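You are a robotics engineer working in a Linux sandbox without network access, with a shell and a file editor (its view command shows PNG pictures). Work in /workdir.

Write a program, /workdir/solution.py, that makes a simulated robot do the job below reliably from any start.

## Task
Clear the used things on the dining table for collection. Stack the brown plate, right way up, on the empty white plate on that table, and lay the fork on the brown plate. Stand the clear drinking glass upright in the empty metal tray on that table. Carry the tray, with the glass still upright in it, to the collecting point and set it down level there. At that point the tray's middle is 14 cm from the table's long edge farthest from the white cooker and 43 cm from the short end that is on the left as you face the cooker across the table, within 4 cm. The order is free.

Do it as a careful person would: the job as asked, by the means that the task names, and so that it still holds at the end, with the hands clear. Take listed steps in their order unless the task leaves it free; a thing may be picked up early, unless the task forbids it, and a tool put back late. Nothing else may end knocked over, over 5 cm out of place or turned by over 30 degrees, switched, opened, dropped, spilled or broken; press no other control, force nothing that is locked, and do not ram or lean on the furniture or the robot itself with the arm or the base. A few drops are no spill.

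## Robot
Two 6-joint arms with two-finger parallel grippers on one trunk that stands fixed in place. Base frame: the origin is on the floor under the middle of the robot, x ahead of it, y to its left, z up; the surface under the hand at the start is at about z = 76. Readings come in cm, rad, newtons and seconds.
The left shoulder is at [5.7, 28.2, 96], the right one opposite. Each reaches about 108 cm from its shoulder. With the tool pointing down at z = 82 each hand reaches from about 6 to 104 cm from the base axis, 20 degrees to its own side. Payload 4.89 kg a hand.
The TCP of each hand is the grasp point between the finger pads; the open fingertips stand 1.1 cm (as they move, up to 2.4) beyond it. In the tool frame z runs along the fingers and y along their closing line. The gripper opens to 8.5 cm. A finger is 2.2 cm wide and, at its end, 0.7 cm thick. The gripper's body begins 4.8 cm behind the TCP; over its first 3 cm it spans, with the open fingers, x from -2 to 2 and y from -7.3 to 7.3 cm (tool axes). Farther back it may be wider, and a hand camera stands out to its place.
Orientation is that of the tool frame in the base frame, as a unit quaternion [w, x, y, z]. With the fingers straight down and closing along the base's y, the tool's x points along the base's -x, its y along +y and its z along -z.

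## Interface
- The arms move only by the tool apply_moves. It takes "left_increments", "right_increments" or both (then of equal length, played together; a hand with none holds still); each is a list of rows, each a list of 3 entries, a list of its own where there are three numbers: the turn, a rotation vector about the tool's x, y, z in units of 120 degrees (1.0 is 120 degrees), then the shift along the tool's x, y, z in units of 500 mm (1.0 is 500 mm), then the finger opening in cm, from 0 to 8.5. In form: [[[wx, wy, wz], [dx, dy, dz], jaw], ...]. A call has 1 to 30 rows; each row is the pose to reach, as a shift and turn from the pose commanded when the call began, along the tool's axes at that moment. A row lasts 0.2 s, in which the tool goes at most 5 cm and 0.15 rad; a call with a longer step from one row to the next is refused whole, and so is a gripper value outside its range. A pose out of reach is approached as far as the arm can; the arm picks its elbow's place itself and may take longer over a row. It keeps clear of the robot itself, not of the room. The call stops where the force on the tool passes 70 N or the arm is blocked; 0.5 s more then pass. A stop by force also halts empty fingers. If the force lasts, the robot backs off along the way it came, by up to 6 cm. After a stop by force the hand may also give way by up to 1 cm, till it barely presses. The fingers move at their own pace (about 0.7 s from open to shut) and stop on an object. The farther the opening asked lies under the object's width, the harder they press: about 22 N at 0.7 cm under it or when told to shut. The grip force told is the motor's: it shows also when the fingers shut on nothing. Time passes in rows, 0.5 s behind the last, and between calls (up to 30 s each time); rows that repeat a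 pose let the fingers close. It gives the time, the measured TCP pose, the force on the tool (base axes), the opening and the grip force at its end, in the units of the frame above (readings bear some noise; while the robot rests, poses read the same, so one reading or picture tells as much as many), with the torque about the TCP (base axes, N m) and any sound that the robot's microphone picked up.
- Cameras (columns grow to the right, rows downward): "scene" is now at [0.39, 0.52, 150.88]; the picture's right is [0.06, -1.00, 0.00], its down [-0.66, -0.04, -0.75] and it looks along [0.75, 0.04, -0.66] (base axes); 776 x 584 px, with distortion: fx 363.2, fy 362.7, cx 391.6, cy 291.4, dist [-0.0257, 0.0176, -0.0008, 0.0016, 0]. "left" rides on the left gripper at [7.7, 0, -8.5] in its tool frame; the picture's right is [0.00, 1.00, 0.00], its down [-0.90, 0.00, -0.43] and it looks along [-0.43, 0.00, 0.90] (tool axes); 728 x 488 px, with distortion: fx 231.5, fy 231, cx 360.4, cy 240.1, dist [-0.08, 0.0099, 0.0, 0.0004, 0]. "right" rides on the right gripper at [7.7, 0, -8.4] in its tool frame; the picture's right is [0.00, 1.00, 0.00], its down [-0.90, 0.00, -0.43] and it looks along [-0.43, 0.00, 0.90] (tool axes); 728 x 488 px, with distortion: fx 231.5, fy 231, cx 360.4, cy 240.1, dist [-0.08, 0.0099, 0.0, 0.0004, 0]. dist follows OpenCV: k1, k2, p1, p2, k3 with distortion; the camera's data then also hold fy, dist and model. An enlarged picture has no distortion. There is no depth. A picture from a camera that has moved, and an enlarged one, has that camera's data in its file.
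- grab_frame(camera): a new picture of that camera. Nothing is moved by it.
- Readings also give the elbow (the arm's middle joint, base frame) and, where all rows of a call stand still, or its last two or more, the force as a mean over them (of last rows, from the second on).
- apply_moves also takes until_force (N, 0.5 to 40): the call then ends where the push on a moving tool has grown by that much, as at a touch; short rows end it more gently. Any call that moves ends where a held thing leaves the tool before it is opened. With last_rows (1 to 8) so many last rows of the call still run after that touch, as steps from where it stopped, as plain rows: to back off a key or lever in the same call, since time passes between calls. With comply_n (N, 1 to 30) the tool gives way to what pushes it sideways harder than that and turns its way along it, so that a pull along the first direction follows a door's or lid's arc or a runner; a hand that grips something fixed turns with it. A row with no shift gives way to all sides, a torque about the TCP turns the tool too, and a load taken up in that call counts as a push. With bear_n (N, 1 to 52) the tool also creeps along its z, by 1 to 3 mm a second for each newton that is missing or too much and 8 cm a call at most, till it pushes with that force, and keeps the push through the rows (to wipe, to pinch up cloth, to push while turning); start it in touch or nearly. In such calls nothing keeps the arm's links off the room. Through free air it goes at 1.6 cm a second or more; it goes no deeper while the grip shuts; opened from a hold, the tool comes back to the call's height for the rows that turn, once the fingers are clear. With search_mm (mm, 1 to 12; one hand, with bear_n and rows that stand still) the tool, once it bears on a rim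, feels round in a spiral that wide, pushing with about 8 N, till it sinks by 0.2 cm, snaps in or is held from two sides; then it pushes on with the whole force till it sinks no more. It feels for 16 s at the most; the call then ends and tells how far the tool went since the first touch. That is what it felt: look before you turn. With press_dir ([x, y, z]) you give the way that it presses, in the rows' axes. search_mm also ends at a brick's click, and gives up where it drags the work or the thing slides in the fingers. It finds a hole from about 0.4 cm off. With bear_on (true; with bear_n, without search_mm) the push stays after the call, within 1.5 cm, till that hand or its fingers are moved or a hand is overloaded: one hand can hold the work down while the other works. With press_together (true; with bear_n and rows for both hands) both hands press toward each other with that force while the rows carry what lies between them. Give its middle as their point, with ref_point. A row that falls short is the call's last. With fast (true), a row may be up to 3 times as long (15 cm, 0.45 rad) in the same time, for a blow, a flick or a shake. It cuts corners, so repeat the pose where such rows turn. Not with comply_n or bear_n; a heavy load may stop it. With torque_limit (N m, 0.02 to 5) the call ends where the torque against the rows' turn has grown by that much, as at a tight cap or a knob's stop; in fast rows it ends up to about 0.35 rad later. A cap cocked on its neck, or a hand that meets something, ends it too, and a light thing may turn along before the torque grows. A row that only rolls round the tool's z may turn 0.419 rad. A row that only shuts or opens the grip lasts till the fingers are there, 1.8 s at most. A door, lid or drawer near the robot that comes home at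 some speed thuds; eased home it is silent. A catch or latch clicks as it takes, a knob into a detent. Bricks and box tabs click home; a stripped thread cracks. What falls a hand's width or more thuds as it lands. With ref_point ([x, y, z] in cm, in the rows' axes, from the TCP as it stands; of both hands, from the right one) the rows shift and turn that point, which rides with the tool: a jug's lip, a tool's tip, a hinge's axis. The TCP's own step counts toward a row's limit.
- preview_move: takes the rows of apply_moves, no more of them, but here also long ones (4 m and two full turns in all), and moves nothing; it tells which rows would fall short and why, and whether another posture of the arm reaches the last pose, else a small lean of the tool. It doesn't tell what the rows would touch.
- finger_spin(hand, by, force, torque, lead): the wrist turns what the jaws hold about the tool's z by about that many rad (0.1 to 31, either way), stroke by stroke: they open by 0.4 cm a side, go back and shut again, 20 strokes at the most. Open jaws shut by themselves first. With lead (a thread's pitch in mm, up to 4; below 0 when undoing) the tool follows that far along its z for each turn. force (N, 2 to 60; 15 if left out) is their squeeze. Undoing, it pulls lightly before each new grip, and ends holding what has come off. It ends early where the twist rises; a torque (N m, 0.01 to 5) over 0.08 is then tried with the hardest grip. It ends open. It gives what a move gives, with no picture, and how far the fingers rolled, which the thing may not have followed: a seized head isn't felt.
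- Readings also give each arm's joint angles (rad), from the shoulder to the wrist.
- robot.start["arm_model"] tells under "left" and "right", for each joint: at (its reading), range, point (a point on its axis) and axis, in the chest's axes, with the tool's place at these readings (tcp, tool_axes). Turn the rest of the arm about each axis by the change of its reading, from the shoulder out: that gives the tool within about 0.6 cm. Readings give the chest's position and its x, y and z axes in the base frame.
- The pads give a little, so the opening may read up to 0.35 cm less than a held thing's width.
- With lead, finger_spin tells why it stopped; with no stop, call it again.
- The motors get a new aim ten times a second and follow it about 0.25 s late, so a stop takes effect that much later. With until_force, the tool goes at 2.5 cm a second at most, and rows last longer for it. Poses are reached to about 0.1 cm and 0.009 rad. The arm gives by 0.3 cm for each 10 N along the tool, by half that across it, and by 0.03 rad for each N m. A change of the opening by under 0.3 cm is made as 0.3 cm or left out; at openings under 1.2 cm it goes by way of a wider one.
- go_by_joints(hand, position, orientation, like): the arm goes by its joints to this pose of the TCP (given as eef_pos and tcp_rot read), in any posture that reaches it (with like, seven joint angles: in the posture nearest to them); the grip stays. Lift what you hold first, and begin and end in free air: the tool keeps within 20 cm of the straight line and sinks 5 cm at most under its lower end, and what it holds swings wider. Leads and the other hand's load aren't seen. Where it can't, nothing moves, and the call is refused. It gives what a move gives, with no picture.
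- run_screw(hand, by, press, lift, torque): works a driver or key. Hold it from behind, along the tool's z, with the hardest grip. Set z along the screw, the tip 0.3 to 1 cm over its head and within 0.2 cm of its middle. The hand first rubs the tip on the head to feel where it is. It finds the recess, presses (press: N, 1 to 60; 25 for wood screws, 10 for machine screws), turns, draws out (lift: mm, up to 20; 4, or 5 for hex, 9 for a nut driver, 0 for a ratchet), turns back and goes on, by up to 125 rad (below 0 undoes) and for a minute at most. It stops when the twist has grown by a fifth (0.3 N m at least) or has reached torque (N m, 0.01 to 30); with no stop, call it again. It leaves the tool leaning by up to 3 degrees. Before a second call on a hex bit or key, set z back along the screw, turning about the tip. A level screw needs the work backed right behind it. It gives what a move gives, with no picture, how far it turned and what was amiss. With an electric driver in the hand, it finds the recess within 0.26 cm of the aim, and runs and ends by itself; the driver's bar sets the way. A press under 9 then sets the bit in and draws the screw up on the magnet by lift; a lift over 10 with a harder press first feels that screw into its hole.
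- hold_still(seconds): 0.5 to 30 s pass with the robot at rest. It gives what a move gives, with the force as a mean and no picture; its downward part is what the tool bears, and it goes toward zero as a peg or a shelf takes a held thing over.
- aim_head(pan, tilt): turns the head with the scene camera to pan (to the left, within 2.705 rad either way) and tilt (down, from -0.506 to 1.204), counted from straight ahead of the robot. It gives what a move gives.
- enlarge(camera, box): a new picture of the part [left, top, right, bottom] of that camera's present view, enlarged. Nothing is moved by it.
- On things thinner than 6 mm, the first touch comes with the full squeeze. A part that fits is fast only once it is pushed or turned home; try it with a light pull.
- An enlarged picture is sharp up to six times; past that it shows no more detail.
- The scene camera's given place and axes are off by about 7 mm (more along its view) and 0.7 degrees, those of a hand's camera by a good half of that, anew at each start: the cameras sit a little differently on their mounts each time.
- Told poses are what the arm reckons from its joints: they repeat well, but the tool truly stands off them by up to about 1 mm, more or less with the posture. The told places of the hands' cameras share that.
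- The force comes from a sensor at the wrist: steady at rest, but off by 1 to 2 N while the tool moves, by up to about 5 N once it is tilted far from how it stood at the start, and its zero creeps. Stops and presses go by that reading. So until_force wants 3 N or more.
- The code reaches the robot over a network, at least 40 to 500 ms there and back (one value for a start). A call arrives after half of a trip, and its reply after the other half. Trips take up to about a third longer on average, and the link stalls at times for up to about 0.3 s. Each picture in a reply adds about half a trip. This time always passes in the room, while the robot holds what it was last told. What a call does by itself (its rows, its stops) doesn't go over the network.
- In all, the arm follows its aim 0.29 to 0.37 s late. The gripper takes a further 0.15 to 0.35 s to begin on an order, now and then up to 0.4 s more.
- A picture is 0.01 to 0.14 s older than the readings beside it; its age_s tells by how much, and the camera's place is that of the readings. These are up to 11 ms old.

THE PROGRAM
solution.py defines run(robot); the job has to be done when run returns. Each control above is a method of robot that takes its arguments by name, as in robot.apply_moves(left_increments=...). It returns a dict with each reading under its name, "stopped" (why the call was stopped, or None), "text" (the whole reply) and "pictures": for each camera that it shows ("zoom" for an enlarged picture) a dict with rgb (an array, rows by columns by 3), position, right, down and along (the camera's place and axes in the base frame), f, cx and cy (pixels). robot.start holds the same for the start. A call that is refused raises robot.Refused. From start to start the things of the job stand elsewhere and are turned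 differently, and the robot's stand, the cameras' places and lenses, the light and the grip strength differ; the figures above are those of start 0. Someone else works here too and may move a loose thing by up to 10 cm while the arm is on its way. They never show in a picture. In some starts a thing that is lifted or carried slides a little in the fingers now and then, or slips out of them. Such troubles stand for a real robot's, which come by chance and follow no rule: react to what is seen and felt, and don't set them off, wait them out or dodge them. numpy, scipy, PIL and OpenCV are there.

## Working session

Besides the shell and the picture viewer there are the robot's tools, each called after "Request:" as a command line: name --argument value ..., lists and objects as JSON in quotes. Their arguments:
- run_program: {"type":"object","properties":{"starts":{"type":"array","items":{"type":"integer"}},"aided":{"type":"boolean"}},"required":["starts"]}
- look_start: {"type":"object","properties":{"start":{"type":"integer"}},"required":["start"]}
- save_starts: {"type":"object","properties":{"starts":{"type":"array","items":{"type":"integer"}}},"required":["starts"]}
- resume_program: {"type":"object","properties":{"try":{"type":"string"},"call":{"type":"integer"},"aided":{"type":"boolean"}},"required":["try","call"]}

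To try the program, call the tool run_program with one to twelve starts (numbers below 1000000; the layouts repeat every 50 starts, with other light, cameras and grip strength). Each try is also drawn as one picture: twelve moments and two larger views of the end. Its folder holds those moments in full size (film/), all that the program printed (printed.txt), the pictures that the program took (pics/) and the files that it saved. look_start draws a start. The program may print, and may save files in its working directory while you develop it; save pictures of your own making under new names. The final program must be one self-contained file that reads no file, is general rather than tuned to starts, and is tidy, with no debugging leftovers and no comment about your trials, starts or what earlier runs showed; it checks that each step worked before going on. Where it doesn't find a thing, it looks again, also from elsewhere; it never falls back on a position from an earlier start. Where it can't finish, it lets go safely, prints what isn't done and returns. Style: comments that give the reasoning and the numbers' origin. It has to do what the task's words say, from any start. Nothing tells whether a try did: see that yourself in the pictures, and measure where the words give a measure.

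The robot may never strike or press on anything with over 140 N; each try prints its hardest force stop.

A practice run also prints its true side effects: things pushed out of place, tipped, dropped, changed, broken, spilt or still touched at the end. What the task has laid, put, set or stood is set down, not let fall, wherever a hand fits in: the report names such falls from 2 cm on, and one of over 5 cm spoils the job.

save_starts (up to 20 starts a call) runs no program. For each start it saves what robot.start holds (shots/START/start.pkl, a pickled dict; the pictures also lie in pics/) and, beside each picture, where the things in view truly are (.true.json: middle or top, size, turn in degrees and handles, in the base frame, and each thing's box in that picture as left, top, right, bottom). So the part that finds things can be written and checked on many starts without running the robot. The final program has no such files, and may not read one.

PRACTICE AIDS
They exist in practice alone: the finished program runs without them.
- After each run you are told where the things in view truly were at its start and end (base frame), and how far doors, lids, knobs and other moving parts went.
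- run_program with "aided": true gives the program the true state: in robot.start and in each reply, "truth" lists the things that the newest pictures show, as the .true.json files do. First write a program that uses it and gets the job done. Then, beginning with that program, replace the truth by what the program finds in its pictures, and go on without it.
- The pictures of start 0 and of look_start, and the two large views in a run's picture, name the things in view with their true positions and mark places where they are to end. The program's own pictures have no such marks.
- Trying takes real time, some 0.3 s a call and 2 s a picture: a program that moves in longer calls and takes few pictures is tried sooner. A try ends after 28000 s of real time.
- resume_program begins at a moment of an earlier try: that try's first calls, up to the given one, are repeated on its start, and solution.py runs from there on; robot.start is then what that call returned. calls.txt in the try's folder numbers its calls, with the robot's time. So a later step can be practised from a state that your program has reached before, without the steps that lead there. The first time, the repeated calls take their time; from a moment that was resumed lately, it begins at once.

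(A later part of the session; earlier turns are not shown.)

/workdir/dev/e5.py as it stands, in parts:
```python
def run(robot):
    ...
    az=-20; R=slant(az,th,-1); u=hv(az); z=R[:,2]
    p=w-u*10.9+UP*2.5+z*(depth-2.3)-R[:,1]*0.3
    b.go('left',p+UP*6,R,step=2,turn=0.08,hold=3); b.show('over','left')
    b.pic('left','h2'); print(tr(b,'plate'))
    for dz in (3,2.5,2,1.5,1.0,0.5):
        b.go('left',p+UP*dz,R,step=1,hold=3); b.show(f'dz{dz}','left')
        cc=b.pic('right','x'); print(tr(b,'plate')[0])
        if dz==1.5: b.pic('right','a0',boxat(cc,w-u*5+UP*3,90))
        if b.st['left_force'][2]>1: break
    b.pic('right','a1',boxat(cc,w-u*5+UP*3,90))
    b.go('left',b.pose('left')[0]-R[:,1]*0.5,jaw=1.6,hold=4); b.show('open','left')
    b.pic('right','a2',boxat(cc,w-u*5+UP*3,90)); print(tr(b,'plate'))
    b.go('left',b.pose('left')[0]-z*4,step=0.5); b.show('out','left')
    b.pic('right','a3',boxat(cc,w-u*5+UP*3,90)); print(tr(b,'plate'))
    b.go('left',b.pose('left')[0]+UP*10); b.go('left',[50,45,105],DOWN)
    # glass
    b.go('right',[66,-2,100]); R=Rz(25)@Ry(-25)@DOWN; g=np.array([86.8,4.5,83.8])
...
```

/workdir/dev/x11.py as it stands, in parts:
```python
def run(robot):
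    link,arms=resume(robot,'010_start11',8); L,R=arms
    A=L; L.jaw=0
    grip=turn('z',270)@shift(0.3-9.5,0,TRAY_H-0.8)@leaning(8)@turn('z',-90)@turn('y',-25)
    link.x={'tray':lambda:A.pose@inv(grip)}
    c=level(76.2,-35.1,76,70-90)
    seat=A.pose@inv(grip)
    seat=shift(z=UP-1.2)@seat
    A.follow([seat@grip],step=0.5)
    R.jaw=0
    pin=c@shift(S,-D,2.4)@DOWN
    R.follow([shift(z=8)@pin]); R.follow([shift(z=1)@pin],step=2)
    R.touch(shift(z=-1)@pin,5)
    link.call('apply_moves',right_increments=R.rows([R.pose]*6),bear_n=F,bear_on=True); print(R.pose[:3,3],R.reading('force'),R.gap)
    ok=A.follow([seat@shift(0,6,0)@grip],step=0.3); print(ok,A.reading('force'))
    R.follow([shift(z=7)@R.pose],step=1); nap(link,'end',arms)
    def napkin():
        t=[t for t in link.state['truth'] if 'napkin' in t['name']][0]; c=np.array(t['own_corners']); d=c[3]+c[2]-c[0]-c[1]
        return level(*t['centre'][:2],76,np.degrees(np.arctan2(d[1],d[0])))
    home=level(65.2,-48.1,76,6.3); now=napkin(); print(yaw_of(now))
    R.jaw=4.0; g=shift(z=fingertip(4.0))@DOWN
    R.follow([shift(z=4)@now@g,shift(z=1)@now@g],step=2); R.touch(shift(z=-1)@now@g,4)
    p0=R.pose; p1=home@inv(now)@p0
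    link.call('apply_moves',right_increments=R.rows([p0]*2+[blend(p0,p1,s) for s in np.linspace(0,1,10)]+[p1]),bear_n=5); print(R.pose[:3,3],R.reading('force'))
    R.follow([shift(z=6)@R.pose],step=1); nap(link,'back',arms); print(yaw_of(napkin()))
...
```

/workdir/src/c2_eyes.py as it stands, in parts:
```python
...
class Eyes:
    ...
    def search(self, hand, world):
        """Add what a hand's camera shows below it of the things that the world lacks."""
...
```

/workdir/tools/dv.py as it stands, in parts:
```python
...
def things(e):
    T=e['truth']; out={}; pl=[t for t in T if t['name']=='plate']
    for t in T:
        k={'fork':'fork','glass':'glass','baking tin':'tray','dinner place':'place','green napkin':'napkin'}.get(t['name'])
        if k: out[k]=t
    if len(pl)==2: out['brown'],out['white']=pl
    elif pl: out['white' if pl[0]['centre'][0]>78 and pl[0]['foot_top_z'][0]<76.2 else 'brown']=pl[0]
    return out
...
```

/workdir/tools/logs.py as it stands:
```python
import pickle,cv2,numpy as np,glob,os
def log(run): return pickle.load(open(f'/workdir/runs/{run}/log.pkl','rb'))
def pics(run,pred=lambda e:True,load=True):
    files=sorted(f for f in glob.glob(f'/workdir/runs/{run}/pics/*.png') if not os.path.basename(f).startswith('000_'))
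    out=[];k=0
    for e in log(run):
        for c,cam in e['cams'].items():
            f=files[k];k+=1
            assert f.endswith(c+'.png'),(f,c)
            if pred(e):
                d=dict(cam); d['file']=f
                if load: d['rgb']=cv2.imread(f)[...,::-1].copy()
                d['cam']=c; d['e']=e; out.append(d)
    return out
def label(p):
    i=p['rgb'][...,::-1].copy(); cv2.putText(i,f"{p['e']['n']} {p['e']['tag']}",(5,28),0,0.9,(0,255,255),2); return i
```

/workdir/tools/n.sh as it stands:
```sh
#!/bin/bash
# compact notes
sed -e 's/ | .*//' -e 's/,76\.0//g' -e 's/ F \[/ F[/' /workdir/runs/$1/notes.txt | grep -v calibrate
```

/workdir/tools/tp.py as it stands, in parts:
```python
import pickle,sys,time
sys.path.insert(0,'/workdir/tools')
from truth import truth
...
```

View /workdir/runs/031_start201/film.png

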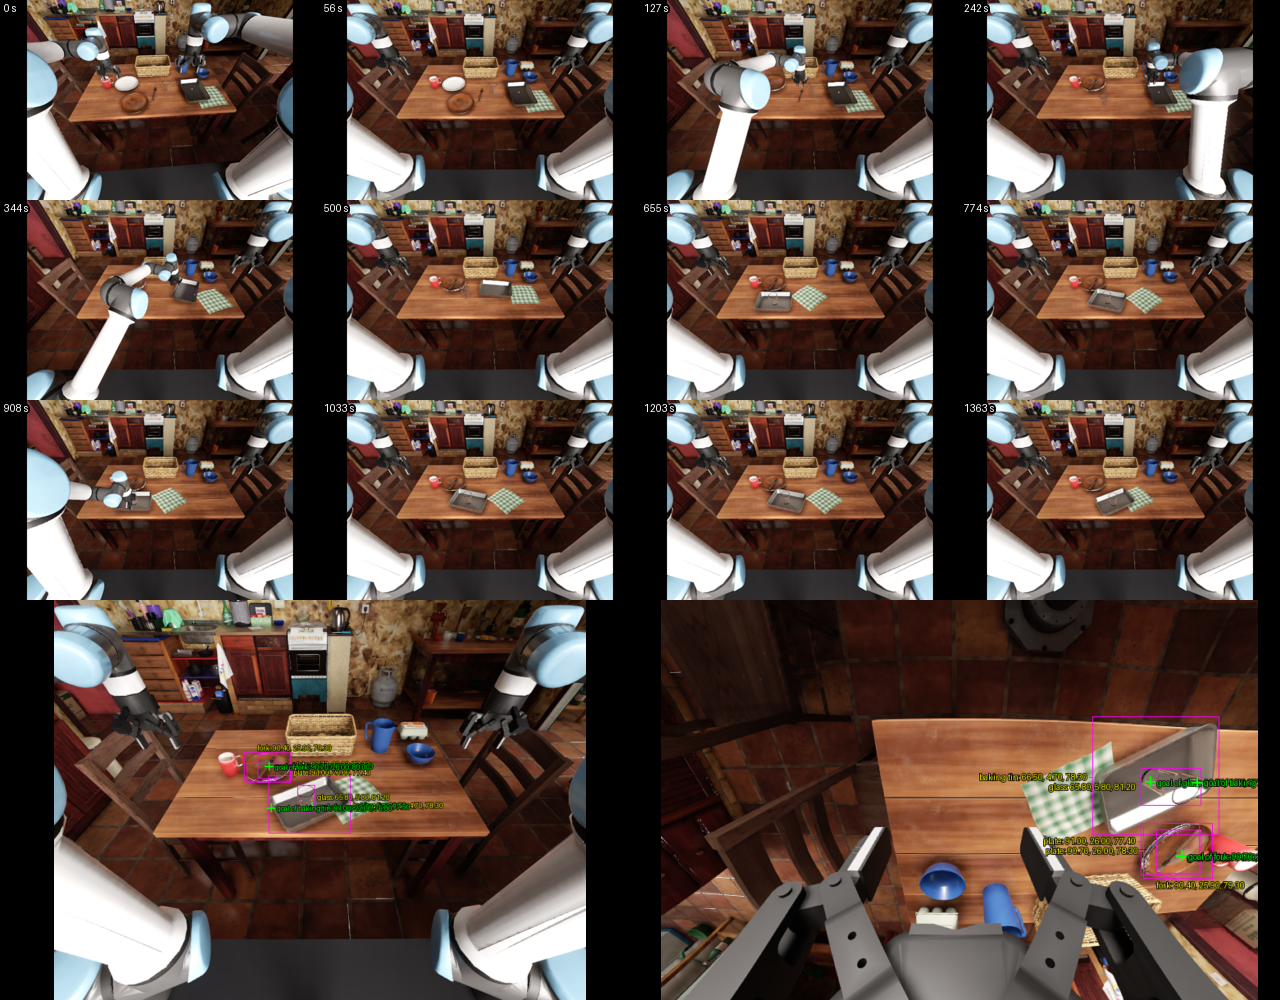

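```bash
cd /workdir && for s in 202 204 205 208 213; do echo == $s; tools/n.sh 031_start$s | sed -e 's/brown([^ ]* white([^ ]* //' -e 's/fork([^)]*)[^ ]* //' | grep -v "close \(brown\|white\|fork\)\|held\|take True\|none\|corner" | awk '/PLAN goal (brown|fork)/{skip=1;print;next} /PLAN/{skip=0} !skip' | cut -c1-150 | head -${N:-32}; done
```

```text
== 202
[28] SURVEY 9s tray(68.7,-28.6 y-11)e0.7 glass(84.4,-9.7)e0.1 napkin(69.6,-48.3 y5)e0.6
[28] PLAN goal brown left lean 58 to (91.3,26.1) turn 15 2s
[50] PLAN goal fork left lean 12 to (90.9,26.1) turn -11 1s
[70] PLAN stopover glass right lean 15 to (66.6,12.8) turn 0 8s
[73]   close glass (84.5,-9.5)e0.2 moved 0.2 gl1.14 gl0.02
[78]   carry True gap 6.67 F[0.0, 1.1, -1.1] h2.0
[80]   set_down True gap 6.67 F[0.5, 1.1, 1.0] dz 0.02
[88] SURVEY 10s tray(68.7,-28.6 y-11)e0.7 glass(66.4,12.9)e0.2 napkin(69.6,-48.3 y5)e0.6
[88] PLAN seat tray right lean 8 to (82.7,-22.5) turn 82 3s
[91]   close tray (68.7,-28.6 y-11)e0.7 moved 0.1 tr1.00
[96]   carry True gap 0.29 F[-0.5, 0.6, -1.8] h1.2
[98]   set_down True gap 0.29 F[-0.7, 0.9, -0.8] dz 0.04
[106] SURVEY 10s tray(82.5,-21.9 y72)e0.5 glass(66.4,12.9)e0.2 napkin(70.5,-46.5 y10)e0.5
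[106] PLAN pull tray left lean 17 to (85.7,-12.2) turn -0 0s
[109]   close tray (82.4,-21.9 y71)e0.5 moved 0.1 tr0.99
[122]   pulled gap 0.29 F[-0.1, 1.9, -1.2] to go 0.6
[130] SURVEY 11s tray(86.2,-12.0 y70)e0.4 glass(66.4,12.9)e0.2 napkin(73.0,-43.1 y8)e0.4
[130] PLAN goal glass right lean 15 to (86.2,-12.0) turn 0 2s
[133]   close glass (66.5,12.8)e0.2 moved 0.2 gl1.04 gl0.00
[138]   close tray (86.0,-12.0 y72)e0.6 moved 0.4 tr0.75
[140]   close tray (86.1,-12.0 y71)e0.6 moved 0.3 tr0.93
[140]   carry True gap 6.72 F[0.2, 0.2, -0.9] h6.0
[142]   set_down True gap 6.72 F[0.4, 1.1, 1.4] dz 0.05
[150] SURVEY 11s tray(86.2,-11.9 y70)e0.4 glass(86.0,-12.1,76.4)e0.1 napkin(73.0,-43.1 y8)e0.5
[150] PLAN goal tray left lean 8 to (66.7,21.8) turn 19 1s
[153]   close tray (86.0,-12.1 y71)e0.6 moved 0.4 tr0.96
[158]   carry True gap 0.29 F[-0.5, 0.9, -4.5] h3.0
[160]   set_down True gap 0.29 F[-0.4, 1.4, -3.4] dz 0.49
[168] SURVEY 11s tray(67.1,22.4 y89)e0.4 glass(66.4,22.1,76.4)e0.3 napkin(73.0,-43.0 y9)e0.5
[168] PLAN goal napkin right lean 0 to (69.6,-48.3) turn -3 0s
[171]   close napkin (73.1,-43.1 y8)e0.4 moved 0.2 na0.61
[173]   slid
== 204
[28] SURVEY 8s tray(78.8,-25.0 y-9)e0.2 glass(94.0,9.3)e0.2 napkin(70.4,-43.2 y6)e0.3
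[28] PLAN seat tray right lean 8 to (85.6,-23.0) turn -23 2s
[31]   close tray (78.8,-25.0 y-9)e0.2 moved 0.0 tr1.17
[36]   carry True gap 0.28 F[-0.3, -0.4, -1.9] h1.2
[38]   set_down True gap 0.28 F[-0.2, 0.2, -0.7] dz 0.26
[46] SURVEY 8s tray(85.7,-23.1 y-31)e0.4 glass(94.0,9.3)e0.2 napkin(70.9,-42.7 y5)e0.4
[46] PLAN pull tray left lean 43 to (90.3,-15.5) turn -0 0s
[49]   close tray (85.7,-23.1 y-31)e0.4 moved 0.0 tr1.19
[62]   pulled gap 0.28 F[0.6, -3.6, -0.7] to go 0.9
[70] SURVEY 10s tray(90.7,-14.8 y-32)e0.1 glass(94.0,9.3)e0.2 napkin(74.2,-39.9 y5)e0.5
[70] PLAN goal glass right lean 45 to (90.7,-14.8) turn -15 1s
[74]   close glass None  gl0.40 gl0.13 gl0.23 gl0.00
[74]   approach FAILED
[80] SURVEY 10s tray(90.7,-14.8 y-32)e0.1 glass(94.0,9.3)e0.2 napkin(74.2,-39.9 y4)e0.5
[80] PLAN goal glass right lean 45 to (90.7,-14.8) turn -15 2s
[84]   close glass None  gl0.34 gl0.14 gl0.21 gl0.00
[89]   close tray None  tr0.46
[91]   close tray (90.7,-14.6 y-32)e0.2 moved 0.3 tr0.64
[91]   carry True gap 6.60 F[0.0, 0.8, -0.1] h6.0
[93]   set_down True gap 6.60 F[1.0, 0.4, 2.0] dz 0.04
[101] SURVEY 10s tray(90.7,-14.8 y-32)e0.1 glass(90.8,-14.9,76.4)e0.2 napkin(74.2,-39.9 y4)e0.5
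[101] PLAN goal brown left lean 58 to (91.0,30.9) turn 15 1s
[123] PLAN goal fork left lean 0 to (90.1,30.7) turn -9 1s
[143] PLAN goal tray right lean 8 to (67.1,26.8) turn -58 1s
[146]   close tray (90.7,-14.8 y-33)e0.1 moved 0.1 tr1.14
[151]   carry True gap 0.28 F[0.5, -1.1, -2.9] h3.0
[153]   set_down True gap 0.28 F[0.2, -0.9, -1.0] dz 0.01
[161] SURVEY 10s tray(67.3,26.9 y-90)e0.1 glass(67.2,26.8,76.4)e0.2 napkin(74.2,-39.9 y4)e0.5
[161] PLAN goal napkin right lean 0 to (70.4,-43.2) turn 1 0s
[164]   close napkin (74.2,-39.9 y5)e0.5 moved 0.1 na0.70
[166]   slid
[172] SURVEY 10s tray(67.3,26.9 y-90)e0.1 glass(67.2,26.8,76.4)e0.2 napkin(70.5,-43.3 y5)e0.4
== 205
[28] SURVEY 7s tray(63.2,-33.9 y5)e0.3 glass(75.3,-9.7)e0.2 napkin(65.6,-53.0 y5)e0.4
[28] PLAN goal brown left lean 58 to (86.0,21.1) turn 30 1s
[50] PLAN goal fork left lean 0 to (86.1,21.0) turn 12 1s
[72] PLAN stopover glass left lean 15 to (61.9,8.0) turn 0 14s
[75]   close glass (75.5,-10.0)e0.4 moved 0.4 gl1.17 gl0.29
[80]   carry True gap 6.55 F[0.5, -0.1, -1.5] h2.0
[82]   set_down True gap 6.55 F[0.0, 0.2, 0.2] dz 0.09
[90] SURVEY 10s tray(63.2,-34.0 y6)e0.3 glass(61.7,8.3)e0.2 napkin(65.6,-53.0 y5)e0.4
[90] PLAN seat tray right lean 8 to (78.8,-27.3) turn 65 4s
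[93]   close tray (61.9,-34.1 y5)e1.1!! moved 1.4 tr0.92
[98]   carry True gap 0.27 F[-0.6, 0.0, -1.6] h1.2
[100]   set_down True gap 0.27 F[0.0, 0.5, -0.1] dz 0.10
[108] SURVEY 10s tray(79.5,-26.2 y72)e0.3 glass(61.7,8.3)e0.2 napkin(66.3,-51.3 y11)e0.4
[108] PLAN pull tray left lean 17 to (82.5,-17.3) turn 0 0s
[111]   close tray (79.5,-26.2 y72)e0.3 moved 0.0 tr1.14
[124]   pulled gap 0.27 F[0.2, 1.2, -0.3] to go 8.4
[132] SURVEY 10s tray(80.0,-25.2 y71)e0.3 glass(61.7,8.3)e0.2 forkNone napkin(67.2,-49.3 y8)e0.5
[134]  SEARCH left tray(80.0,-25.2 y71)e0.3 glass(61.7,8.3)e0.2 napkin(67.2,-49.3 y8)e0.5
[135]  SEARCH left tray(80.0,-25.2 y71)e0.3 glass(61.7,8.3)e0.2 napkin(67.2,-49.3 y8)e0.5
[136]  SEARCH left tray(80.0,-25.2 y71)e0.3 glass(61.7,8.3)e0.2 napkin(67.2,-49.3 y8)e0.5
[138]  SEARCH right tray(80.0,-25.2 y71)e0.3 glass(61.7,8.3)e0.2 napkin(67.2,-49.3 y8)e0.5
[139]  SEARCH right tray(80.0,-25.2 y71)e0.3 glass(61.7,8.3)e0.2 napkin(67.2,-49.3 y8)e0.5
[140]  SEARCH right tray(80.0,-25.2 y71)e0.3 glass(61.7,8.3)e0.2 napkin(67.2,-49.3 y8)e0.5
[141] PLAN pull tray left lean 17 to (83.3,-15.5) turn -0 0s
[144]   close tray (80.0,-25.1 y71)e0.3 moved 0.0 tr1.16
[157]   pulled gap 0.27 F[-0.4, 0.5, -1.0] to go 8.9
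[165] SURVEY 11s tray(80.8,-23.8 y71)e0.3 glass(61.7,8.3)e0.2 napkin(68.0,-48.3 y7)e0.5
[165] PLAN seat tray right lean 8 to (80.4,-22.2) turn 2 2s
[168]   close tray (80.7,-23.8 y71)e0.2 moved 0.1 tr1.01
[173]   carry True gap 0.27 F[0.1, -0.3, -0.7] h1.2
[175]   set_down True gap 0.27 F[0.0, -0.9, 0.8] dz -0.04
[183] SURVEY 10s tray(80.5,-22.2 y73)e0.3 glass(61.7,8.3)e0.2 napkin(68.1,-48.2 y7)e0.3
== 208
[28] SURVEY 8s tray(72.4,-29.5 y2)e0.3 glass(87.8,-13.7)e0.1 napkin(65.6,-47.9 y6)e0.4
[28] PLAN goal brown left lean 58 to (85.9,25.7) turn 29 1s
[50] PLAN goal fork left lean 0 to (85.5,25.5) turn 38 1s
[59] PLAN goal fork left lean 0 to (85.6,25.5) turn 40 1s
[79] PLAN stopover glass right lean 15 to (62.6,12.5) turn -0 10s
[82]   close glass (87.8,-13.7)e0.1 moved 0.0 gl1.11 gl0.27
[87]   carry True gap 6.72 F[-0.1, 0.0, -0.6] h2.0
[89]   set_down True gap 6.72 F[0.2, 0.1, 0.7] dz 0.04
[97] SURVEY 10s tray(72.4,-29.5 y1)e0.3 glass(62.8,12.5)e0.2 napkin(65.6,-48.0 y6)e0.4
[97] PLAN seat tray right lean 8 to (78.4,-22.0) turn 70 3s
[100]   close tray (72.3,-29.5 y1)e0.3 moved 0.0 tr1.13
[105]   carry True gap 0.28 F[0.0, 0.6, -2.4] h1.2
[107]   set_down True gap 0.28 F[0.0, 0.2, -0.8] dz 0.22
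[115] SURVEY 10s tray(78.5,-22.3 y72)e0.3 glass(62.8,12.5)e0.2 napkin(66.1,-47.3 y4)e0.4
[115] PLAN pull tray left lean 17 to (81.3,-13.7) turn -0 0s
[118]   close tray (78.5,-22.3 y72)e0.3 moved 0.1 tr1.24
[131]   pulled gap 0.28 F[-0.5, 0.8, -1.1] to go 8.0
[139] SURVEY 10s tray(79.2,-21.3 y72)e0.2 glass(62.8,12.5)e0.2 napkin(68.0,-45.8 y4)e0.6
[139] PLAN pull tray left lean 17 to (82.3,-11.9) turn 0 0s
[142]   close tray (79.2,-21.2 y72)e0.2 moved 0.1 tr1.26
[155]   pulled gap 0.28 F[0.0, 0.1, -3.0] to go 0.1
[163] SURVEY 11s tray(82.6,-11.9 y72)e0.1 glass(62.8,12.5)e0.2 napkin(68.0,-44.8 y-2)e0.5
[163] PLAN goal glass right lean 15 to (82.6,-11.9) turn -0 2s
[166]   close glass (62.7,12.6)e0.2 moved 0.1 gl1.07 gl0.13
[171]   close tray (82.5,-11.9 y72)e0.1 moved 0.1 tr0.78
[173]   close tray (82.4,-11.9 y72)e0.2 moved 0.3 tr1.18
[173]   carry True gap 6.72 F[-0.7, 0.4, -0.9] h6.0
[175]   set_down True gap 6.72 F[-0.1, 0.4, 0.5] dz 0.09
[183] SURVEY 11s tray(82.6,-11.9 y72)e0.1 glass(82.5,-11.8,76.4)e0.1 napkin(68.0,-44.8 y-1)e0.5
[183] PLAN goal tray left lean 8 to (62.5,21.5) turn 18 1s
[186]   close tray (82.5,-11.8 y72)e0.2 moved 0.1 tr1.07
[191]   carry True gap 0.28 F[-0.1, -1.7, -3.9] h3.0
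== 213
[28] SURVEY 8s tray(82.2,-32.6 y-89)e0.2 glass(92.5,1.7)e0.1 napkin(69.9,-53.4 y6)e0.4
[28] PLAN goal brown left lean 58 to (90.9,21.0) turn 15 2s
[50] PLAN goal fork left lean 12 to (90.7,21.2) turn 10 1s
[74] PLAN seat tray right lean 8 to (80.4,-31.5) turn 71 2s
[77]   close tray (82.1,-32.5 y-90)e0.3 moved 0.2 tr0.93
[82]   carry True gap 0.27 F[0.1, 0.3, -1.8] h1.2
[84]   set_down True gap 0.27 F[0.3, 0.2, -1.6] dz 0.35
[92] SURVEY 10s tray(80.3,-31.7 y-18)e0.2 glass(92.5,1.7)e0.1 napkin(70.2,-53.1 y5)e0.3
[92] PLAN pull tray left lean 43 to (83.0,-23.4) turn -0 0s
[95]   close tray (80.2,-31.8 y-18)e0.3 moved 0.1 tr1.16
[108]   pulled gap 0.27 F[-1.8, 1.6, 1.5] to go 7.8
[116] SURVEY 10s tray(80.9,-31.3 y-18)e0.3 glass(92.5,1.7)e0.1 napkin(71.6,-52.2 y6)e0.3
[116] PLAN pull tray left lean 43 to (83.9,-22.1) turn 0 0s
[119]   close tray (80.8,-31.3 y-18)e0.4 moved 0.1 tr1.21
[132]   pulled gap 0.27 F[-1.5, 0.9, 0.7] to go 0.1
[140] SURVEY 9s tray(84.1,-22.6 y-18)e0.2 glass(92.5,1.7)e0.1 napkin(72.5,-51.4 y5)e0.3
[140] PLAN goal glass right lean 30 to (84.1,-22.6) turn 0 1s
[143]   close glass (92.4,1.8)e0.1 moved 0.2 gl1.06 gl0.10
[148]   close tray (84.1,-22.5 y-18)e0.3 moved 0.1 tr1.15
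[150]   close tray (83.9,-22.4 y-17)e0.4 moved 0.3 tr1.05
[150]   carry True gap 6.76 F[1.5, 0.2, -1.4] h6.1
[152]   set_down True gap 6.76 F[1.6, -0.4, -0.2] dz 0.02
[160] SURVEY 10s tray(84.1,-22.6 y-18)e0.2 glass(84.0,-22.7,76.4)e0.3 napkin(72.5,-51.4 y5)e0.3
[160] PLAN goal tray right lean 8 to (66.8,16.7) turn 108 2s
[163]   close tray (84.2,-22.3 y-18)e0.1 moved 0.3 tr0.86
[168]   carry True gap 0.30 F[0.9, -0.3, -3.0] h3.0
[170]   set_down True gap 0.27 F[0.5, -0.1, -1.8] dz 0.00
[178] SURVEY 10s tray(67.1,17.0 y89)e0.1 glass(67.2,16.8,76.4)e0.1 napkin(72.5,-51.4 y5)e0.3
[178] PLAN goal napkin right lean 0 to (69.9,-53.4) turn 1 0s
[181]   close napkin (72.6,-51.5 y4)e0.3 moved 0.2 na0.73
[183]   slid
[189] SURVEY 11s tray(67.1,17.0 y90)e0.1 glass(67.2,16.8,76.4)e0.1 napkin(70.0,-53.4 y6)e0.4
```

```bash
cd /workdir && tools/n.sh 031_start212 | sed -e 's/white([^ ]* tray([^)]*)[^ ]* //' -e 's/napkin(.*//' | sed -n '18,70p' | cut -c1-150
```

```text
[60]   carry True gap 0.35 F[-0.1, -0.9, -3.8] h3.9
[62]   set_down True gap 0.35 F[1.3, -1.3, 0.0] dz 0.34
[70] SURVEY 11s brown(91.1,31.0,76.9)e0.5 glass(63.6,-15.0,76.4)e0.3 fork(80.4,-3.3 y76)e1.1!! 
[70] PLAN goal fork left lean 0 to (91.1,31.0) turn -16 1s
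[73]   close fork (87.5,6.5 y65)e11.0!! moved 12.7 fo0.78 fo0.04
[73]   approach FAILED
[79] SURVEY 10s brown(91.1,31.0,76.9)e0.5 glass(63.6,-15.0,76.4)e0.3 fork(80.4,-3.2 y76)e1.1!! 
[79] PLAN goal fork left lean 0 to (91.1,31.0) turn -16 1s
[82]   close fork (87.9,7.2 y65)e11.8!! moved 13.4 fo0.76 fo0.05
[84]   take FAILED gap 2.18 F[-0.2, 0.0, -0.2] short 0.03
[92] SURVEY 10s brown(91.1,31.0,76.9)e0.5 glass(63.6,-15.0,76.4)e0.3 fork(79.9,-3.1 y76)e1.0!! 
[92] PLAN goal fork left lean 0 to (91.1,31.0) turn -1 1s
[95]   close fork (81.0,-3.3 y71)e1.1!! moved 1.9 fo1.00 fo0.00
[97]   take FAILED gap 2.18 F[-0.6, 0.3, 0.7] short 0.11
[105] SURVEY 10s brown(91.1,31.0,76.9)e0.5 glass(63.6,-15.0,76.4)e0.3 fork(79.7,-3.0 y79)e1.0!! 
[105] PLAN goal fork left lean 0 to (91.1,31.0) turn 11 1s
[108]   close fork (80.9,-2.1 y-109)e0.6 moved 19.2 fo0.90 fo0.00
[108]   approach FAILED
[114] SURVEY 10s brown(91.1,31.0,76.9)e0.5 glass(63.6,-15.0,76.4)e0.3 fork(79.7,-3.0 y79)e1.0!! 
[114] PLAN goal fork left lean 0 to (91.1,31.0) turn 11 1s
[117]   close fork (80.9,-2.1 y-109)e0.6 moved 19.2 fo0.90 fo0.00
[119]   take FAILED gap 2.18 F[0.1, 0.1, 0.6] short 0.05
[127] SURVEY 9s brown(91.1,31.0,76.9)e0.5 glass(63.6,-15.0,76.4)e0.3 fork(79.3,-3.0 y85)e1.0!! 
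[127] PLAN goal fork left lean 0 to (91.1,31.0) turn -10 1s
[130]   close fork (84.8,6.4 y75)e9.8!! moved 11.6 fo0.69 fo0.00
[130]   approach FAILED
[136] SURVEY 10s brown(91.1,31.0,76.9)e0.5 glass(63.6,-15.0,76.4)e0.3 fork(79.3,-3.0 y85)e1.0!! 
[136] PLAN goal fork left lean 0 to (91.1,31.0) turn -10 1s
[139]   close fork (84.4,4.7 y74)e8.2!! moved 10.0 fo0.74 fo0.00
[141]   take FAILED gap 2.18 F[-0.3, -0.3, 0.8] short 0.06
[149] SURVEY 10s brown(91.1,31.0,76.9)e0.5 glass(63.6,-15.0,76.4)e0.3 fork(78.5,-2.2 y91)e0.8 
[149] PLAN goal tray right lean 8 to (66.7,26.9) turn 170 0s
[152]   close tray (64.5,-14.5 y-80)e0.2 moved 0.2 tr0.82
[154]   take True gap 0.27 F[-1.2, 0.9, -0.2] short 0.07
[157]   carry True gap 0.27 F[0.0, 0.3, -2.8] h3.0
[159]   set_down True gap 0.27 F[0.1, 0.6, -0.8] dz 0.33
[167] SURVEY 9s brown(91.1,31.0,76.9)e0.5 glass(67.9,26.9,76.4)e0.3 fork(78.8,-2.9 y88)e1.0!! 
[167] PLAN stopover fork right lean 8 to (66.6,1.9) turn -59 6s
[170]   close fork (79.2,-1.8 y-95)e0.2 moved 19.1 fo0.81 fo0.07
[170]   approach FAILED
[176] SURVEY 10s brown(91.1,31.0,76.9)e0.5 glass(67.9,26.9,76.4)e0.4 fork(79.0,-1.9 y-95)e0.3 
[176] PLAN stopover fork right lean 0 to (66.6,1.9) turn -55 6s
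[179]   close fork (79.5,-1.9 y-95)e0.2 moved 0.5 fo1.12 fo0.18
[181]   take True gap 1.40 F[0.4, 1.3, 0.8] short 0.04
[184]   carry True gap 1.40 F[0.6, 1.1, 0.1] h2.5
[186]   set_down True gap 1.40 F[0.3, 1.1, 1.2] dz 0.03
[194] SURVEY 11s brown(91.1,31.0,76.9)e0.5 glass(67.9,26.9,76.4)e0.3 fork(66.7,1.8 y-151)e0.1 
[194] PLAN stopover fork right lean 0 to (74.6,1.8) turn 0 6s
[197]   close fork (66.7,1.9 y-151)e0.2 moved 0.2 fo1.24 fo0.24
[199]   take True gap 1.40 F[0.0, 1.4, 0.5] short 0.02
[202]   carry True gap 1.40 F[-0.1, 0.7, -0.1] h2.5
[204]   set_down True gap 1.40 F[-0.1, 0.8, 1.2] dz -0.00
[212] SURVEY 10s brown(91.1,31.0,76.9)e0.5 glass(67.9,26.9,76.4)e0.4 fork(74.8,1.7 y-151)e0.4 
```

```bash
cd /workdir && tools/n.sh 031_start205 | sed -e 's/brown([^ ]* white([^ ]* //' -e 's/fork([^)]*)[^ ]* //' | grep -v "SEARCH\|none" | awk -F'[][]' '$2>=183' | cut -c1-190; python3 - <<'EOF'
import sys; sys.path.insert(0,'/workdir/tools')
from logs import *
import numpy as np
for run in ['030_start11','031_start201','031_start202','031_start204','031_start205','031_start208','031_start213']:
    L=log(run)
    for k,e in enumerate(L):
        if e['kw'].get('bear_on'):
            s0=e['state']; print(run,e['n'],'pin',np.round(s0['right_eef_pos'],1),np.round(s0['right_force']),'pull from',np.round(s0['left_eef_pos'],1))
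            for f in L[k+1:k+4]:
                s=f['state']; print('    ',f['kw'],'L',np.round(np.subtract(s['left_eef_pos'],s0['left_eef_pos']),1),np.round(s['left_force']),'R',np.round(np.subtract(s['right_eef_pos'],s0['right_eef_pos']),1),np.round(s['right_force']))
                if 'right_increments' in f['kw']: break
EOF
```

```text
[183] SURVEY 10s tray(80.5,-22.2 y73)e0.3 glass(61.7,8.3)e0.2 napkin(68.1,-48.2 y7)e0.3
[183] PLAN pull tray left lean 17 to (83.0,-14.2) turn 0 0s
[186]   close tray (80.5,-22.1 y73)e0.3 moved 0.0 tr1.10
[188]   take True gap 0.27 F[-1.2, -0.1, -0.5] short 0.04
[198]   pulled gap 0.27 F[-1.0, 1.1, -0.6] to go 0.3
[206] SURVEY 11s tray(83.2,-14.3 y73)e0.2 glass(61.7,8.3)e0.2 napkin(70.1,-45.4 y7)e0.5
[206] PLAN goal glass right lean 15 to (83.2,-14.3) turn 0 2s
[209]   close glass (61.6,8.2)e0.0 moved 0.1 gl1.18 gl0.00
[211]   take True gap 6.49 F[-1.1, -1.4, -0.6] short 0.03
[214]   close tray (82.9,-14.2 y73)e0.3 moved 0.3 tr0.77
[216]   close tray None  tr0.54
[216]   carry True gap 6.49 F[-4.1, -0.4, -1.8] h6.0
[218]   set_down True gap 6.49 F[-1.5, -0.7, -0.1] dz 1.61
[226] SURVEY 11s tray(96.3,-18.1 y94)e0.2 glass(83.6,-11.5)e0.1 napkin(70.1,-45.4 y7)e0.5
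[226] PLAN goal glass right lean 15 to (96.3,-18.1) turn -0 1s
[229]   close glass (83.5,-11.6)e0.0 moved 0.1 gl1.22 gl0.25
[231]   take True gap 6.55 F[-0.2, -0.5, 4.1] short 0.05
[233]   STOP stopped in row 5 (right hand): the held thing left the tool; the commanded pose is now the measured one
[233]   carry FAILED gap 4.56 F[-1.0, 0.2, 1.0] h6.1
[234]   carry FAILED gap 0.00 F[0.0, -0.4, 1.2] h7.1
[241] SURVEY 11s tray(96.3,-18.1 y94)e0.2 glassNone napkin(70.1,-45.4 y7)e0.5
030_start11 56 pin [ 73.8 -40.2  78.5] [-11.   1.  45.] pull from [ 86.6 -20.6  80. ]
     {'left_increments': 18} L [ 2.6  3.6 -0. ] [ 1. -0. -3.] R [ 0.5  0.3 -0. ] [ 4.  8. 43.]
     {'left_increments': 17} L [ 4.9  7.4 -0.1] [-0. -2.  1.] R [ 0.5  0.2 -0. ] [ 5.  8. 43.]
     {'right_increments': 5} L [ 5.   7.4 -0.1] [ 2. -2.  4.] R [-0.1 -0.   0.8] [ 0. -0. -0.]
031_start201 134 pin [ 75.9 -36.9  78.5] [-11.  -0.  46.] pull from [ 83.6 -14.7  80. ]
     {'left_increments': 19} L [ 1.3  3.7 -0.1] [ -6. -24.  -5.] R [0.3 0.5 0. ] [ 2. 14. 43.]
     {'left_increments': 16} L [ 0.5  0.9 -0. ] [-0.  0. -2.] R [ 0.3  0.4 -0. ] [ 1. 10. 45.]
     {'right_increments': 5} L [ 0.6  0.8 -0.1] [-1. -0. -1.] R [-0.   0.   0.7] [-0.  1. -1.]
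031_start202 116 pin [ 77.8 -40.1  78.5] [-10.   0.  45.] pull from [87.8 -9.3 80. ]
     {'left_increments': 20} L [ 1.5  4.4 -0. ] [ -5. -11.  -4.] R [0.2 0.2 0. ] [-4.  7. 44.]
     {'left_increments': 21} L [ 3.7 10.2  0.1] [-0.  1. -3.] R [ 0.4  0.3 -0. ] [ 2. 10. 46.]
     {'right_increments': 5} L [ 3.8 10.2 -0. ] [-1.  1. -3.] R [0.  0.  0.6] [-1.  0. -0.]
031_start204 56 pin [ 78.4 -35.4  78.5] [-10.  -1.  45.] pull from [ 90.5 -15.2  80.1]
     {'left_increments': 18} L [2.  3.  0.1] [ -8. -20.   1.] R [ 0.4  0.4 -0. ] [ 3. 11. 43.]
     {'left_increments': 20} L [5.2 8.2 0.1] [-1. -7.  6.] R [ 0.4  0.4 -0. ] [ 2.  8. 43.]
     {'right_increments': 5} L [5.2 8.3 0.1] [-3. -5.  8.] R [0.  0.1 0.7] [-0. -1.  0.]
031_start205 118 pin [ 73.5 -44.   78.5] [-9.  1. 45.] pull from [ 83.6 -13.1  80.1]
     {'left_increments': 18} L [ 1.2  3.5 -0.2] [ -7. -23.  -5.] R [ 0.4  0.4 -0. ] [ 1. 13. 44.]
     {'left_increments': 15} L [0.6 0.9 0. ] [-0.  1. -2.] R [0.4 0.4 0. ] [ 0.  9. 44.]
     {'right_increments': 5} L [ 0.6  0.8 -0. ] [-1.  1. -3.] R [-0.   0.1  0.9] [0. 0. 1.]
031_start205 151 pin [ 75.  -43.3  78.5] [-9.  0. 45.] pull from [ 85.2 -12.4  80. ]
     {'left_increments': 19} L [ 1.1  3.5 -0.2] [-10. -29.  -5.] R [ 0.4  0.6 -0. ] [ 4. 20. 43.]
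     {'left_increments': 15} L [0.7 1.2 0. ] [-1.  0. -2.] R [0.3 0.3 0. ] [ 2. 10. 44.]
     {'right_increments': 5} L [ 0.8  1.1 -0.1] [-0.  1. -2.] R [-0.1  0.   0.9] [0. 0. 1.]
031_start205 193 pin [ 76.6 -40.6  78.5] [-9.  1. 45.] pull from [86.  -9.5 80. ]
     {'left_increments': 30} L [ 2.7  7.8 -0.1] [-1.  0. -3.] R [0.4 0.2 0. ] [ 0.  8. 46.]
     {'right_increments': 5} L [ 2.8  7.8 -0.2] [-0.  0. -4.] R [-0.1 -0.   0.8] [-1. -1.  1.]
031_start208 125 pin [ 75.1 -41.   78.5] [-9.  1. 44.] pull from [ 85. -10.  80.]
     {'left_increments': 18} L [ 1.1  3.4 -0.2] [ -8. -25.  -6.] R [0.4 0.5 0. ] [ 5. 16. 44.]
     {'left_increments': 14} L [0.6 1.  0.1] [ 0.  1. -2.] R [0.4 0.4 0. ] [ 3. 11. 44.]
     {'right_increments': 5} L [ 0.7  0.9 -0. ] [ 0.  1. -2.] R [-0.1  0.1  0.8] [-0.  0. -0.]
031_start208 149 pin [ 76.7 -40.2  78.5] [-10.   2.  46.] pull from [86.5 -9.2 80. ]
     {'left_increments': 19} L [ 1.7  4.6 -0.1] [-1.  0. -3.] R [0.4 0.3 0. ] [ 3.  9. 44.]
     {'left_increments': 19} L [ 3.3  9.3 -0.1] [-0.  0. -3.] R [0.4 0.3 0. ] [ 2.  8. 44.]
     {'right_increments': 5} L [ 3.3  9.2 -0.2] [-1.  0. -3.] R [-0.   0.   0.8] [ 0.  0. -0.]
031_start213 102 pin [ 79.2 -46.4  78.4] [-10.   2.  44.] pull from [ 86.1 -23.9  80. ]
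     {'left_increments': 17} L [ 1.   3.3 -0.1] [ -7. -22.  -0.] R [0.3 0.4 0. ] [ 2. 13. 44.]
     {'left_increments': 14} L [0.8 0.8 0.2] [-2.  2. -0.] R [0.3 0.3 0. ] [ 0. 10. 44.]
     {'right_increments': 5} L [0.8 0.7 0. ] [-1.  1. -0.] R [ 0.  -0.   0.7] [0. 0. 0.]
031_start213 126 pin [ 79.9 -46.   78.4] [-8.  2. 44.] pull from [ 87.  -23.6  80.2]
     {'left_increments': 19} L [ 1.7  4.6 -0.1] [-2.  1.  0.] R [0.4 0.3 0. ] [ 3.  9. 42.]
     {'left_increments': 18} L [ 3.2  9.1 -0.1] [-2.  0.  1.] R [0.4 0.3 0. ] [ 3.  9. 44.]
     {'right_increments': 5} L [ 3.2  9.2 -0.1] [-2.  0.  4.] R [-0.   0.1  0.8] [ 0. -0.  0.]
```

```bash
cd /workdir && grep -h "STOP\|FAILED" runs/031*/notes.txt | grep -v approach | cut -c1-120; python3 - <<'EOF'
import sys,glob,re; sys.path.insert(0,'/workdir/tools')
from dv import *
# per carry: the truth of the held thing at each picture relative to the TCP
for run in sorted(r.split('/')[-1] for r in glob.glob('/workdir/runs/03[01]_*')):
    N=open(f'/workdir/runs/{run}/notes.txt').read().split('\n'); cur=None; out=[]
    for l in N:
        m=re.search(r'PLAN (\w+) (\w+)',l)
        if m: cur=m[2]
        m=re.search(r'set_down \w+ .* dz (\S+)',l)
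        if m and float(m[1])>0.45: out.append(f'{cur}:{m[1]}')
        if 'STOP' in l: out.append(f'{cur}:SLIP')
    print(run,out)
L=log('031_start205')
for e in L[208:236]:
    s=e['state']; t=things(e) if e['cams'] else {}
    print(e['n'],e['control'],e['kw'] if e['control']=='apply_moves' else '',round(e['clock'],1),np.round(s['right_eef_pos'],1),s['right_finger_gap'],np.round(s['right_force'],1),{k:(t[k]['centre'],t[k]['foot_top_z']) for k in('glass','tray') if k in t})
EOF
```

```text
[233]   STOP stopped in row 5 (right hand): the held thing left the tool; the commanded pose is now the measured one
[233]   carry FAILED gap 4.56 F [-1.0, 0.2, 1.0] h6.1
[234]   carry FAILED gap 0.00 F [0.0, -0.4, 1.2] h7.1
[82]   carry FAILED gap 1.41 F [-0.1, 0.1, -0.3] h5.4
[82]   carry FAILED gap 1.41 F [-0.1, 0.1, -0.3] h5.1
[82]   carry FAILED gap 1.41 F [-0.1, 0.1, -0.3] h5.3
[84]   take FAILED gap 2.18 F [-0.2, 0.0, -0.2] short 0.03
[97]   take FAILED gap 2.18 F [-0.6, 0.3, 0.7] short 0.11
[119]   take FAILED gap 2.18 F [0.1, 0.1, 0.6] short 0.05
[141]   take FAILED gap 2.18 F [-0.3, -0.3, 0.8] short 0.06
030_start0 []
030_start11 []
031_start201 ['tray:1.23', 'tray:0.55', 'glass:1.75']
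031_start202 ['tray:0.49']
031_start203 []
031_start204 []
031_start205 ['glass:1.61', 'glass:SLIP']
031_start206 ['tray:0.73']
031_start207 []
031_start208 []
031_start209 []
031_start210 []
031_start212 []
031_start213 []Traceback (most recent call last):
  File "<stdin>", line 16, in <module>
KeyError: 'clock'
```

```bash
cd /workdir && python3 - <<'EOF'
import sys,glob,re; sys.path.insert(0,'/workdir/tools')
from dv import *
L=log('031_start205')
for e in L[208:236]:
    s=e['state']; t=things(e) if e['cams'] else {}
    if e['control']=='enlarge' and 219<e['n']<228: continue
    print(e['n'],e['control'][:5],list(e['kw'].values()) if e['control']=='apply_moves' else '',round(s['clock'],1),np.round(s['right_eef_pos'],1),s['right_finger_gap'],np.round(s['right_force'],1),{k:(t[k]['centre'],t[k]['foot_top_z']) for k in('glass','tray') if k in t})
EOF
grep -l "carry FAILED gap 1.41" runs/031*/notes.txt; sed -n '/^\[7[0-9]\]/,/^\[9[0-9]\]/p' $(grep -l "carry FAILED gap 1.41" runs/031*/notes.txt) | cut -c1-200 | grep -v SURVEY; grep -h "^\[5[0-9]\]" runs/031_start208/notes.txt | cut -c1-260
```

```text
209 enlar  537.1 [61.4  7.  89. ] 8.48 [-1.   0.6  0.1] {'glass': ([61.6, 8.2, 80.7], [76.0, 85.5]), 'tray': ([83.1, -14.4, 78.2], [76.0, 80.5])}
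210 apply [14, 6] 541.0 [61.6  8.2 83.6] 8.48 [-1.  -0.4 -0.7] {}
211 apply [5] 543.1 [61.6  8.2 83.6] 6.49 [-1.1 -1.4 -0.6] {}
212 apply [4] 544.7 [61.6  8.2 85.6] 6.49 [-0.5 -0.5 -2.1] {}
213 apply [9] 547.2 [66.6 -5.5 86.8] 6.55 [-0.5  0.2 -1.6] {}
214 enlar  547.2 [66.6 -5.5 86.8] 6.55 [-0.5  0.2 -1.6] {'glass': ([66.8, -4.8, 81.9], [77.1, 86.8]), 'tray': ([83.1, -14.4, 78.2], [76.0, 80.5])}
215 apply [12] 551.0 [ 83.2 -14.2  87. ] 6.49 [-4.1 -0.4 -1.8] {}
216 enlar  551.0 [ 83.2 -14.2  87. ] 6.49 [-4.1 -0.4 -1.8] {'glass': ([83.6, -13.0, 82.5], [76.9, 88.2]), 'tray': ([96.3, -18.3, 78.2], [76.0, 80.5])}
217 apply [6, 4] 553.8 [ 83.2 -14.2  85.6] 6.49 [-2.2 -0.6 -0.1] {}
218 apply [11, 4] 555.1 [ 83.2 -14.2  85.6] 6.49 [-1.5 -0.7 -0.1] {}
219 apply [5] 557.2 [ 83.2 -14.2  85.6] 8.53 [-0.9 -1.  -0.4] {}
220 apply [9] 559.7 [ 82.9 -15.6  90.9] 8.53 [-0.8 -0.5 -1.8] {}
221 apply [5] 561.4 [ 82.8 -15.6  97.9] 8.53 [-0.9  0.1 -0.8] {}
222 apply [12] 564.6 [ 58.  -45.9 112. ] 8.53 [-0.1 -0.4  0.5] {}
223 grab_  564.6 [ 58.  -45.9 112. ] 8.53 [-0.1 -0.4  0.5] {'glass': ([83.5, -11.6, 80.7], [76.0, 85.5]), 'tray': ([96.3, -18.3, 78.2], [76.0, 80.5])}
227 apply [13] 580.3 [ 82.1 -11.5  96. ] 8.53 [-0.9 -0.6  1.6] {}
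228 apply [17, 8] 584.4 [ 82.2 -11.5  88.9] 8.53 [0.4 0.3 1.7] {}
229 enlar  584.4 [ 82.2 -11.5  88.9] 8.53 [0.4 0.3 1.7] {'glass': ([83.5, -11.6, 80.7], [76.0, 85.5]), 'tray': ([96.3, -18.3, 78.2], [76.0, 80.5])}
230 apply [13, 6] 588.1 [ 83.5 -11.6  83.6] 8.53 [-0.3 -0.2  1. ] {}
231 apply [5] 590.5 [ 83.5 -11.6  83.6] 6.55 [-0.2 -0.5  4.1] {}
232 apply [7] 592.6 [ 83.5 -11.6  89.5] 6.55 [-0.4  0.3 -0.9] {}
233 apply [5] 594.5 [ 89.4 -14.5  89.6] 4.56 [-1.   0.2  1. ] {}
234 apply [4] 596.3 [ 86.7 -13.2  90.6] 0.0 [ 0.  -0.4  1.2] {}
235 apply [9] 598.8 [ 85.3 -13.2  95.9] 0.0 [-0.4 -0.7  0.1] {}
236 apply [5] 600.5 [ 85.3 -13.2 102.9] 0.0 [-0.2  0.   0.6] {}
runs/031_start209/notes.txt
[70] PLAN goal fork left lean 0 to (86.0,26.3) turn -6 1s
[73]   close fork (79.6,-3.9,76.0 y6)e0.1 moved 0.1 fo1.10 fo0.27
[75]   take True gap 1.41 F [-0.2, 0.1, 0.8] short 0.06
[78]   close brown (85.0,25.8,76.9)e0.9!! moved 1.1 br0.40 br0.41
[80]   close brown (85.9,26.3,76.9)e0.1 moved 1.1 br0.44 br0.51
[82]   close brown (85.0,25.8,76.9)e0.9!! moved 1.0 br0.47 br0.47
[82]   carry FAILED gap 1.41 F [-0.1, 0.1, -0.3] h5.4
[82]   carry FAILED gap 1.41 F [-0.1, 0.1, -0.3] h5.1
[82]   carry FAILED gap 1.41 F [-0.1, 0.1, -0.3] h5.3
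[84]   carry True gap 1.41 F [0.1, 0.7, -0.2] h5.9
[86]   set_down True gap 1.41 F [0.0, 0.2, 0.9] dz 0.01
[50] SURVEY 10s brown(85.5,25.5,76.9)e0.3 white(85.9,25.7,76.0)e0.3 tray(72.4,-29.5,76.0 y1)e0.3 glass(87.8,-13.7,76.0)e0.1 fork(74.4,-6.1,76.0 y-83)e0.4 napkin(65.6,-48.0,76.0 y6)e0.4 | br0.71 br0.75 wh0.27 tr1.18 gl1.14 gl0.19 fo0.85 fo0.26 na0.85
[50]  plan pull tray none 0s
[50]  plan seat tray none 1s
[50] PLAN goal fork left lean 0 to (85.5,25.5) turn 38 1s
[53]   close fork (75.1,-6.3,76.0 y-90)e0.3 moved 1.8 fo1.00 fo0.18
[53]   approach FAILED
[59] SURVEY 10s brown(85.6,25.5,76.9)e0.3 white(85.9,25.7,76.0)e0.3 tray(72.4,-29.5,76.0 y2)e0.3 glass(87.8,-13.7,76.0)e0.1 fork(74.2,-6.1,76.0 y-85)e0.7 napkin(65.6,-48.0,76.0 y6)e0.4 | br0.70 br0.75 wh0.27 tr1.17 gl1.15 gl0.19 fo0.88 fo0.25 na0.85
[59]  plan pull tray none 0s
[59]  plan seat tray none 1s
[59] PLAN goal fork left lean 0 to (85.6,25.5) turn 40 1s
```

```bash
cd /workdir && cat dev/xhead.py; python3 - <<'EOF'
import pickle
S=pickle.load(open('/workdir/runs/031_start205/snap.pkl','rb')); print([s['n'] for s in S])
EOF
head -5 runs/031_start205/calls.txt; sed -n 207,212p runs/031_start205/calls.txt
```

```text
import pickle
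def resume(robot,run,n):
    link=Link(robot)
    L=pickle.load(open(f'/workdir/runs/{run}/log.pkl','rb'))
    s0=pickle.load(open(f"/workdir/shots/{int(run.split('start')[1])%50}/start.pkl",'rb'))
    st=dict(s0); st.update(L[n-1]['state']); st.update(robot.start); link.state=st
    arms=[Arm(link,'left'),Arm(link,'right')]
    for a in arms: a.jaw=0.0 if a.gap<8 and a.reading('grasp_force')>5 else a.gap
    return link,arms
def nap(link,tag,arms,box=(330,200,640,432)):
    r=link.call('enlarge',camera='scene',box=list(box)); cv2.imwrite(f'x_{tag}.png',r['pictures']['zoom']['rgb'][...,::-1])
    T={t['name']:t for t in r['truth']}
    n=T.get('green napkin',{}); tr=T.get('baking tin',{}); g=T.get('glass',{})
    rel=None
    if n and 'tray' in getattr(link,'x',{}): rel=np.round((inv(link.x['tray']())@np.r_[n['own_corners'][3],1])[:3],1)
    print(tag,'rel',rel,'nap',n.get('centre'),n.get('own_corners',[0]*4)[3],'tray',tr.get('centre'),tr.get('tilt'),'glass',g.get('tilt'),'FL',arms[0].reading('force'),'FR',arms[1].reading('force'))
_f=Arm.follow
def _follow(self,corners,*a,**k):
    r=_f(self,corners,*a,**k)
    d=np.linalg.norm(self.pose[:3,3]-corners[-1][:3,3])
    if d>3 and r: print('MISS',self.side,round(d,1),self.joints,self.link.state['text'][-260:].replace('\n',' | '))
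    return r
Arm.follow=_follow
[28, 50, 72, 90, 108, 141, 165, 183, 206, 226]
1 2.9 s apply_moves
2 5.2 s apply_moves
3 6.4 s aim_head
4 10.2 s apply_moves
5 10.2 s grab_frame
207 533.0 s apply_moves
208 537.1 s apply_moves
209 537.1 s enlarge
210 541.0 s apply_moves
211 543.1 s apply_moves
212 544.7 s apply_moves
```

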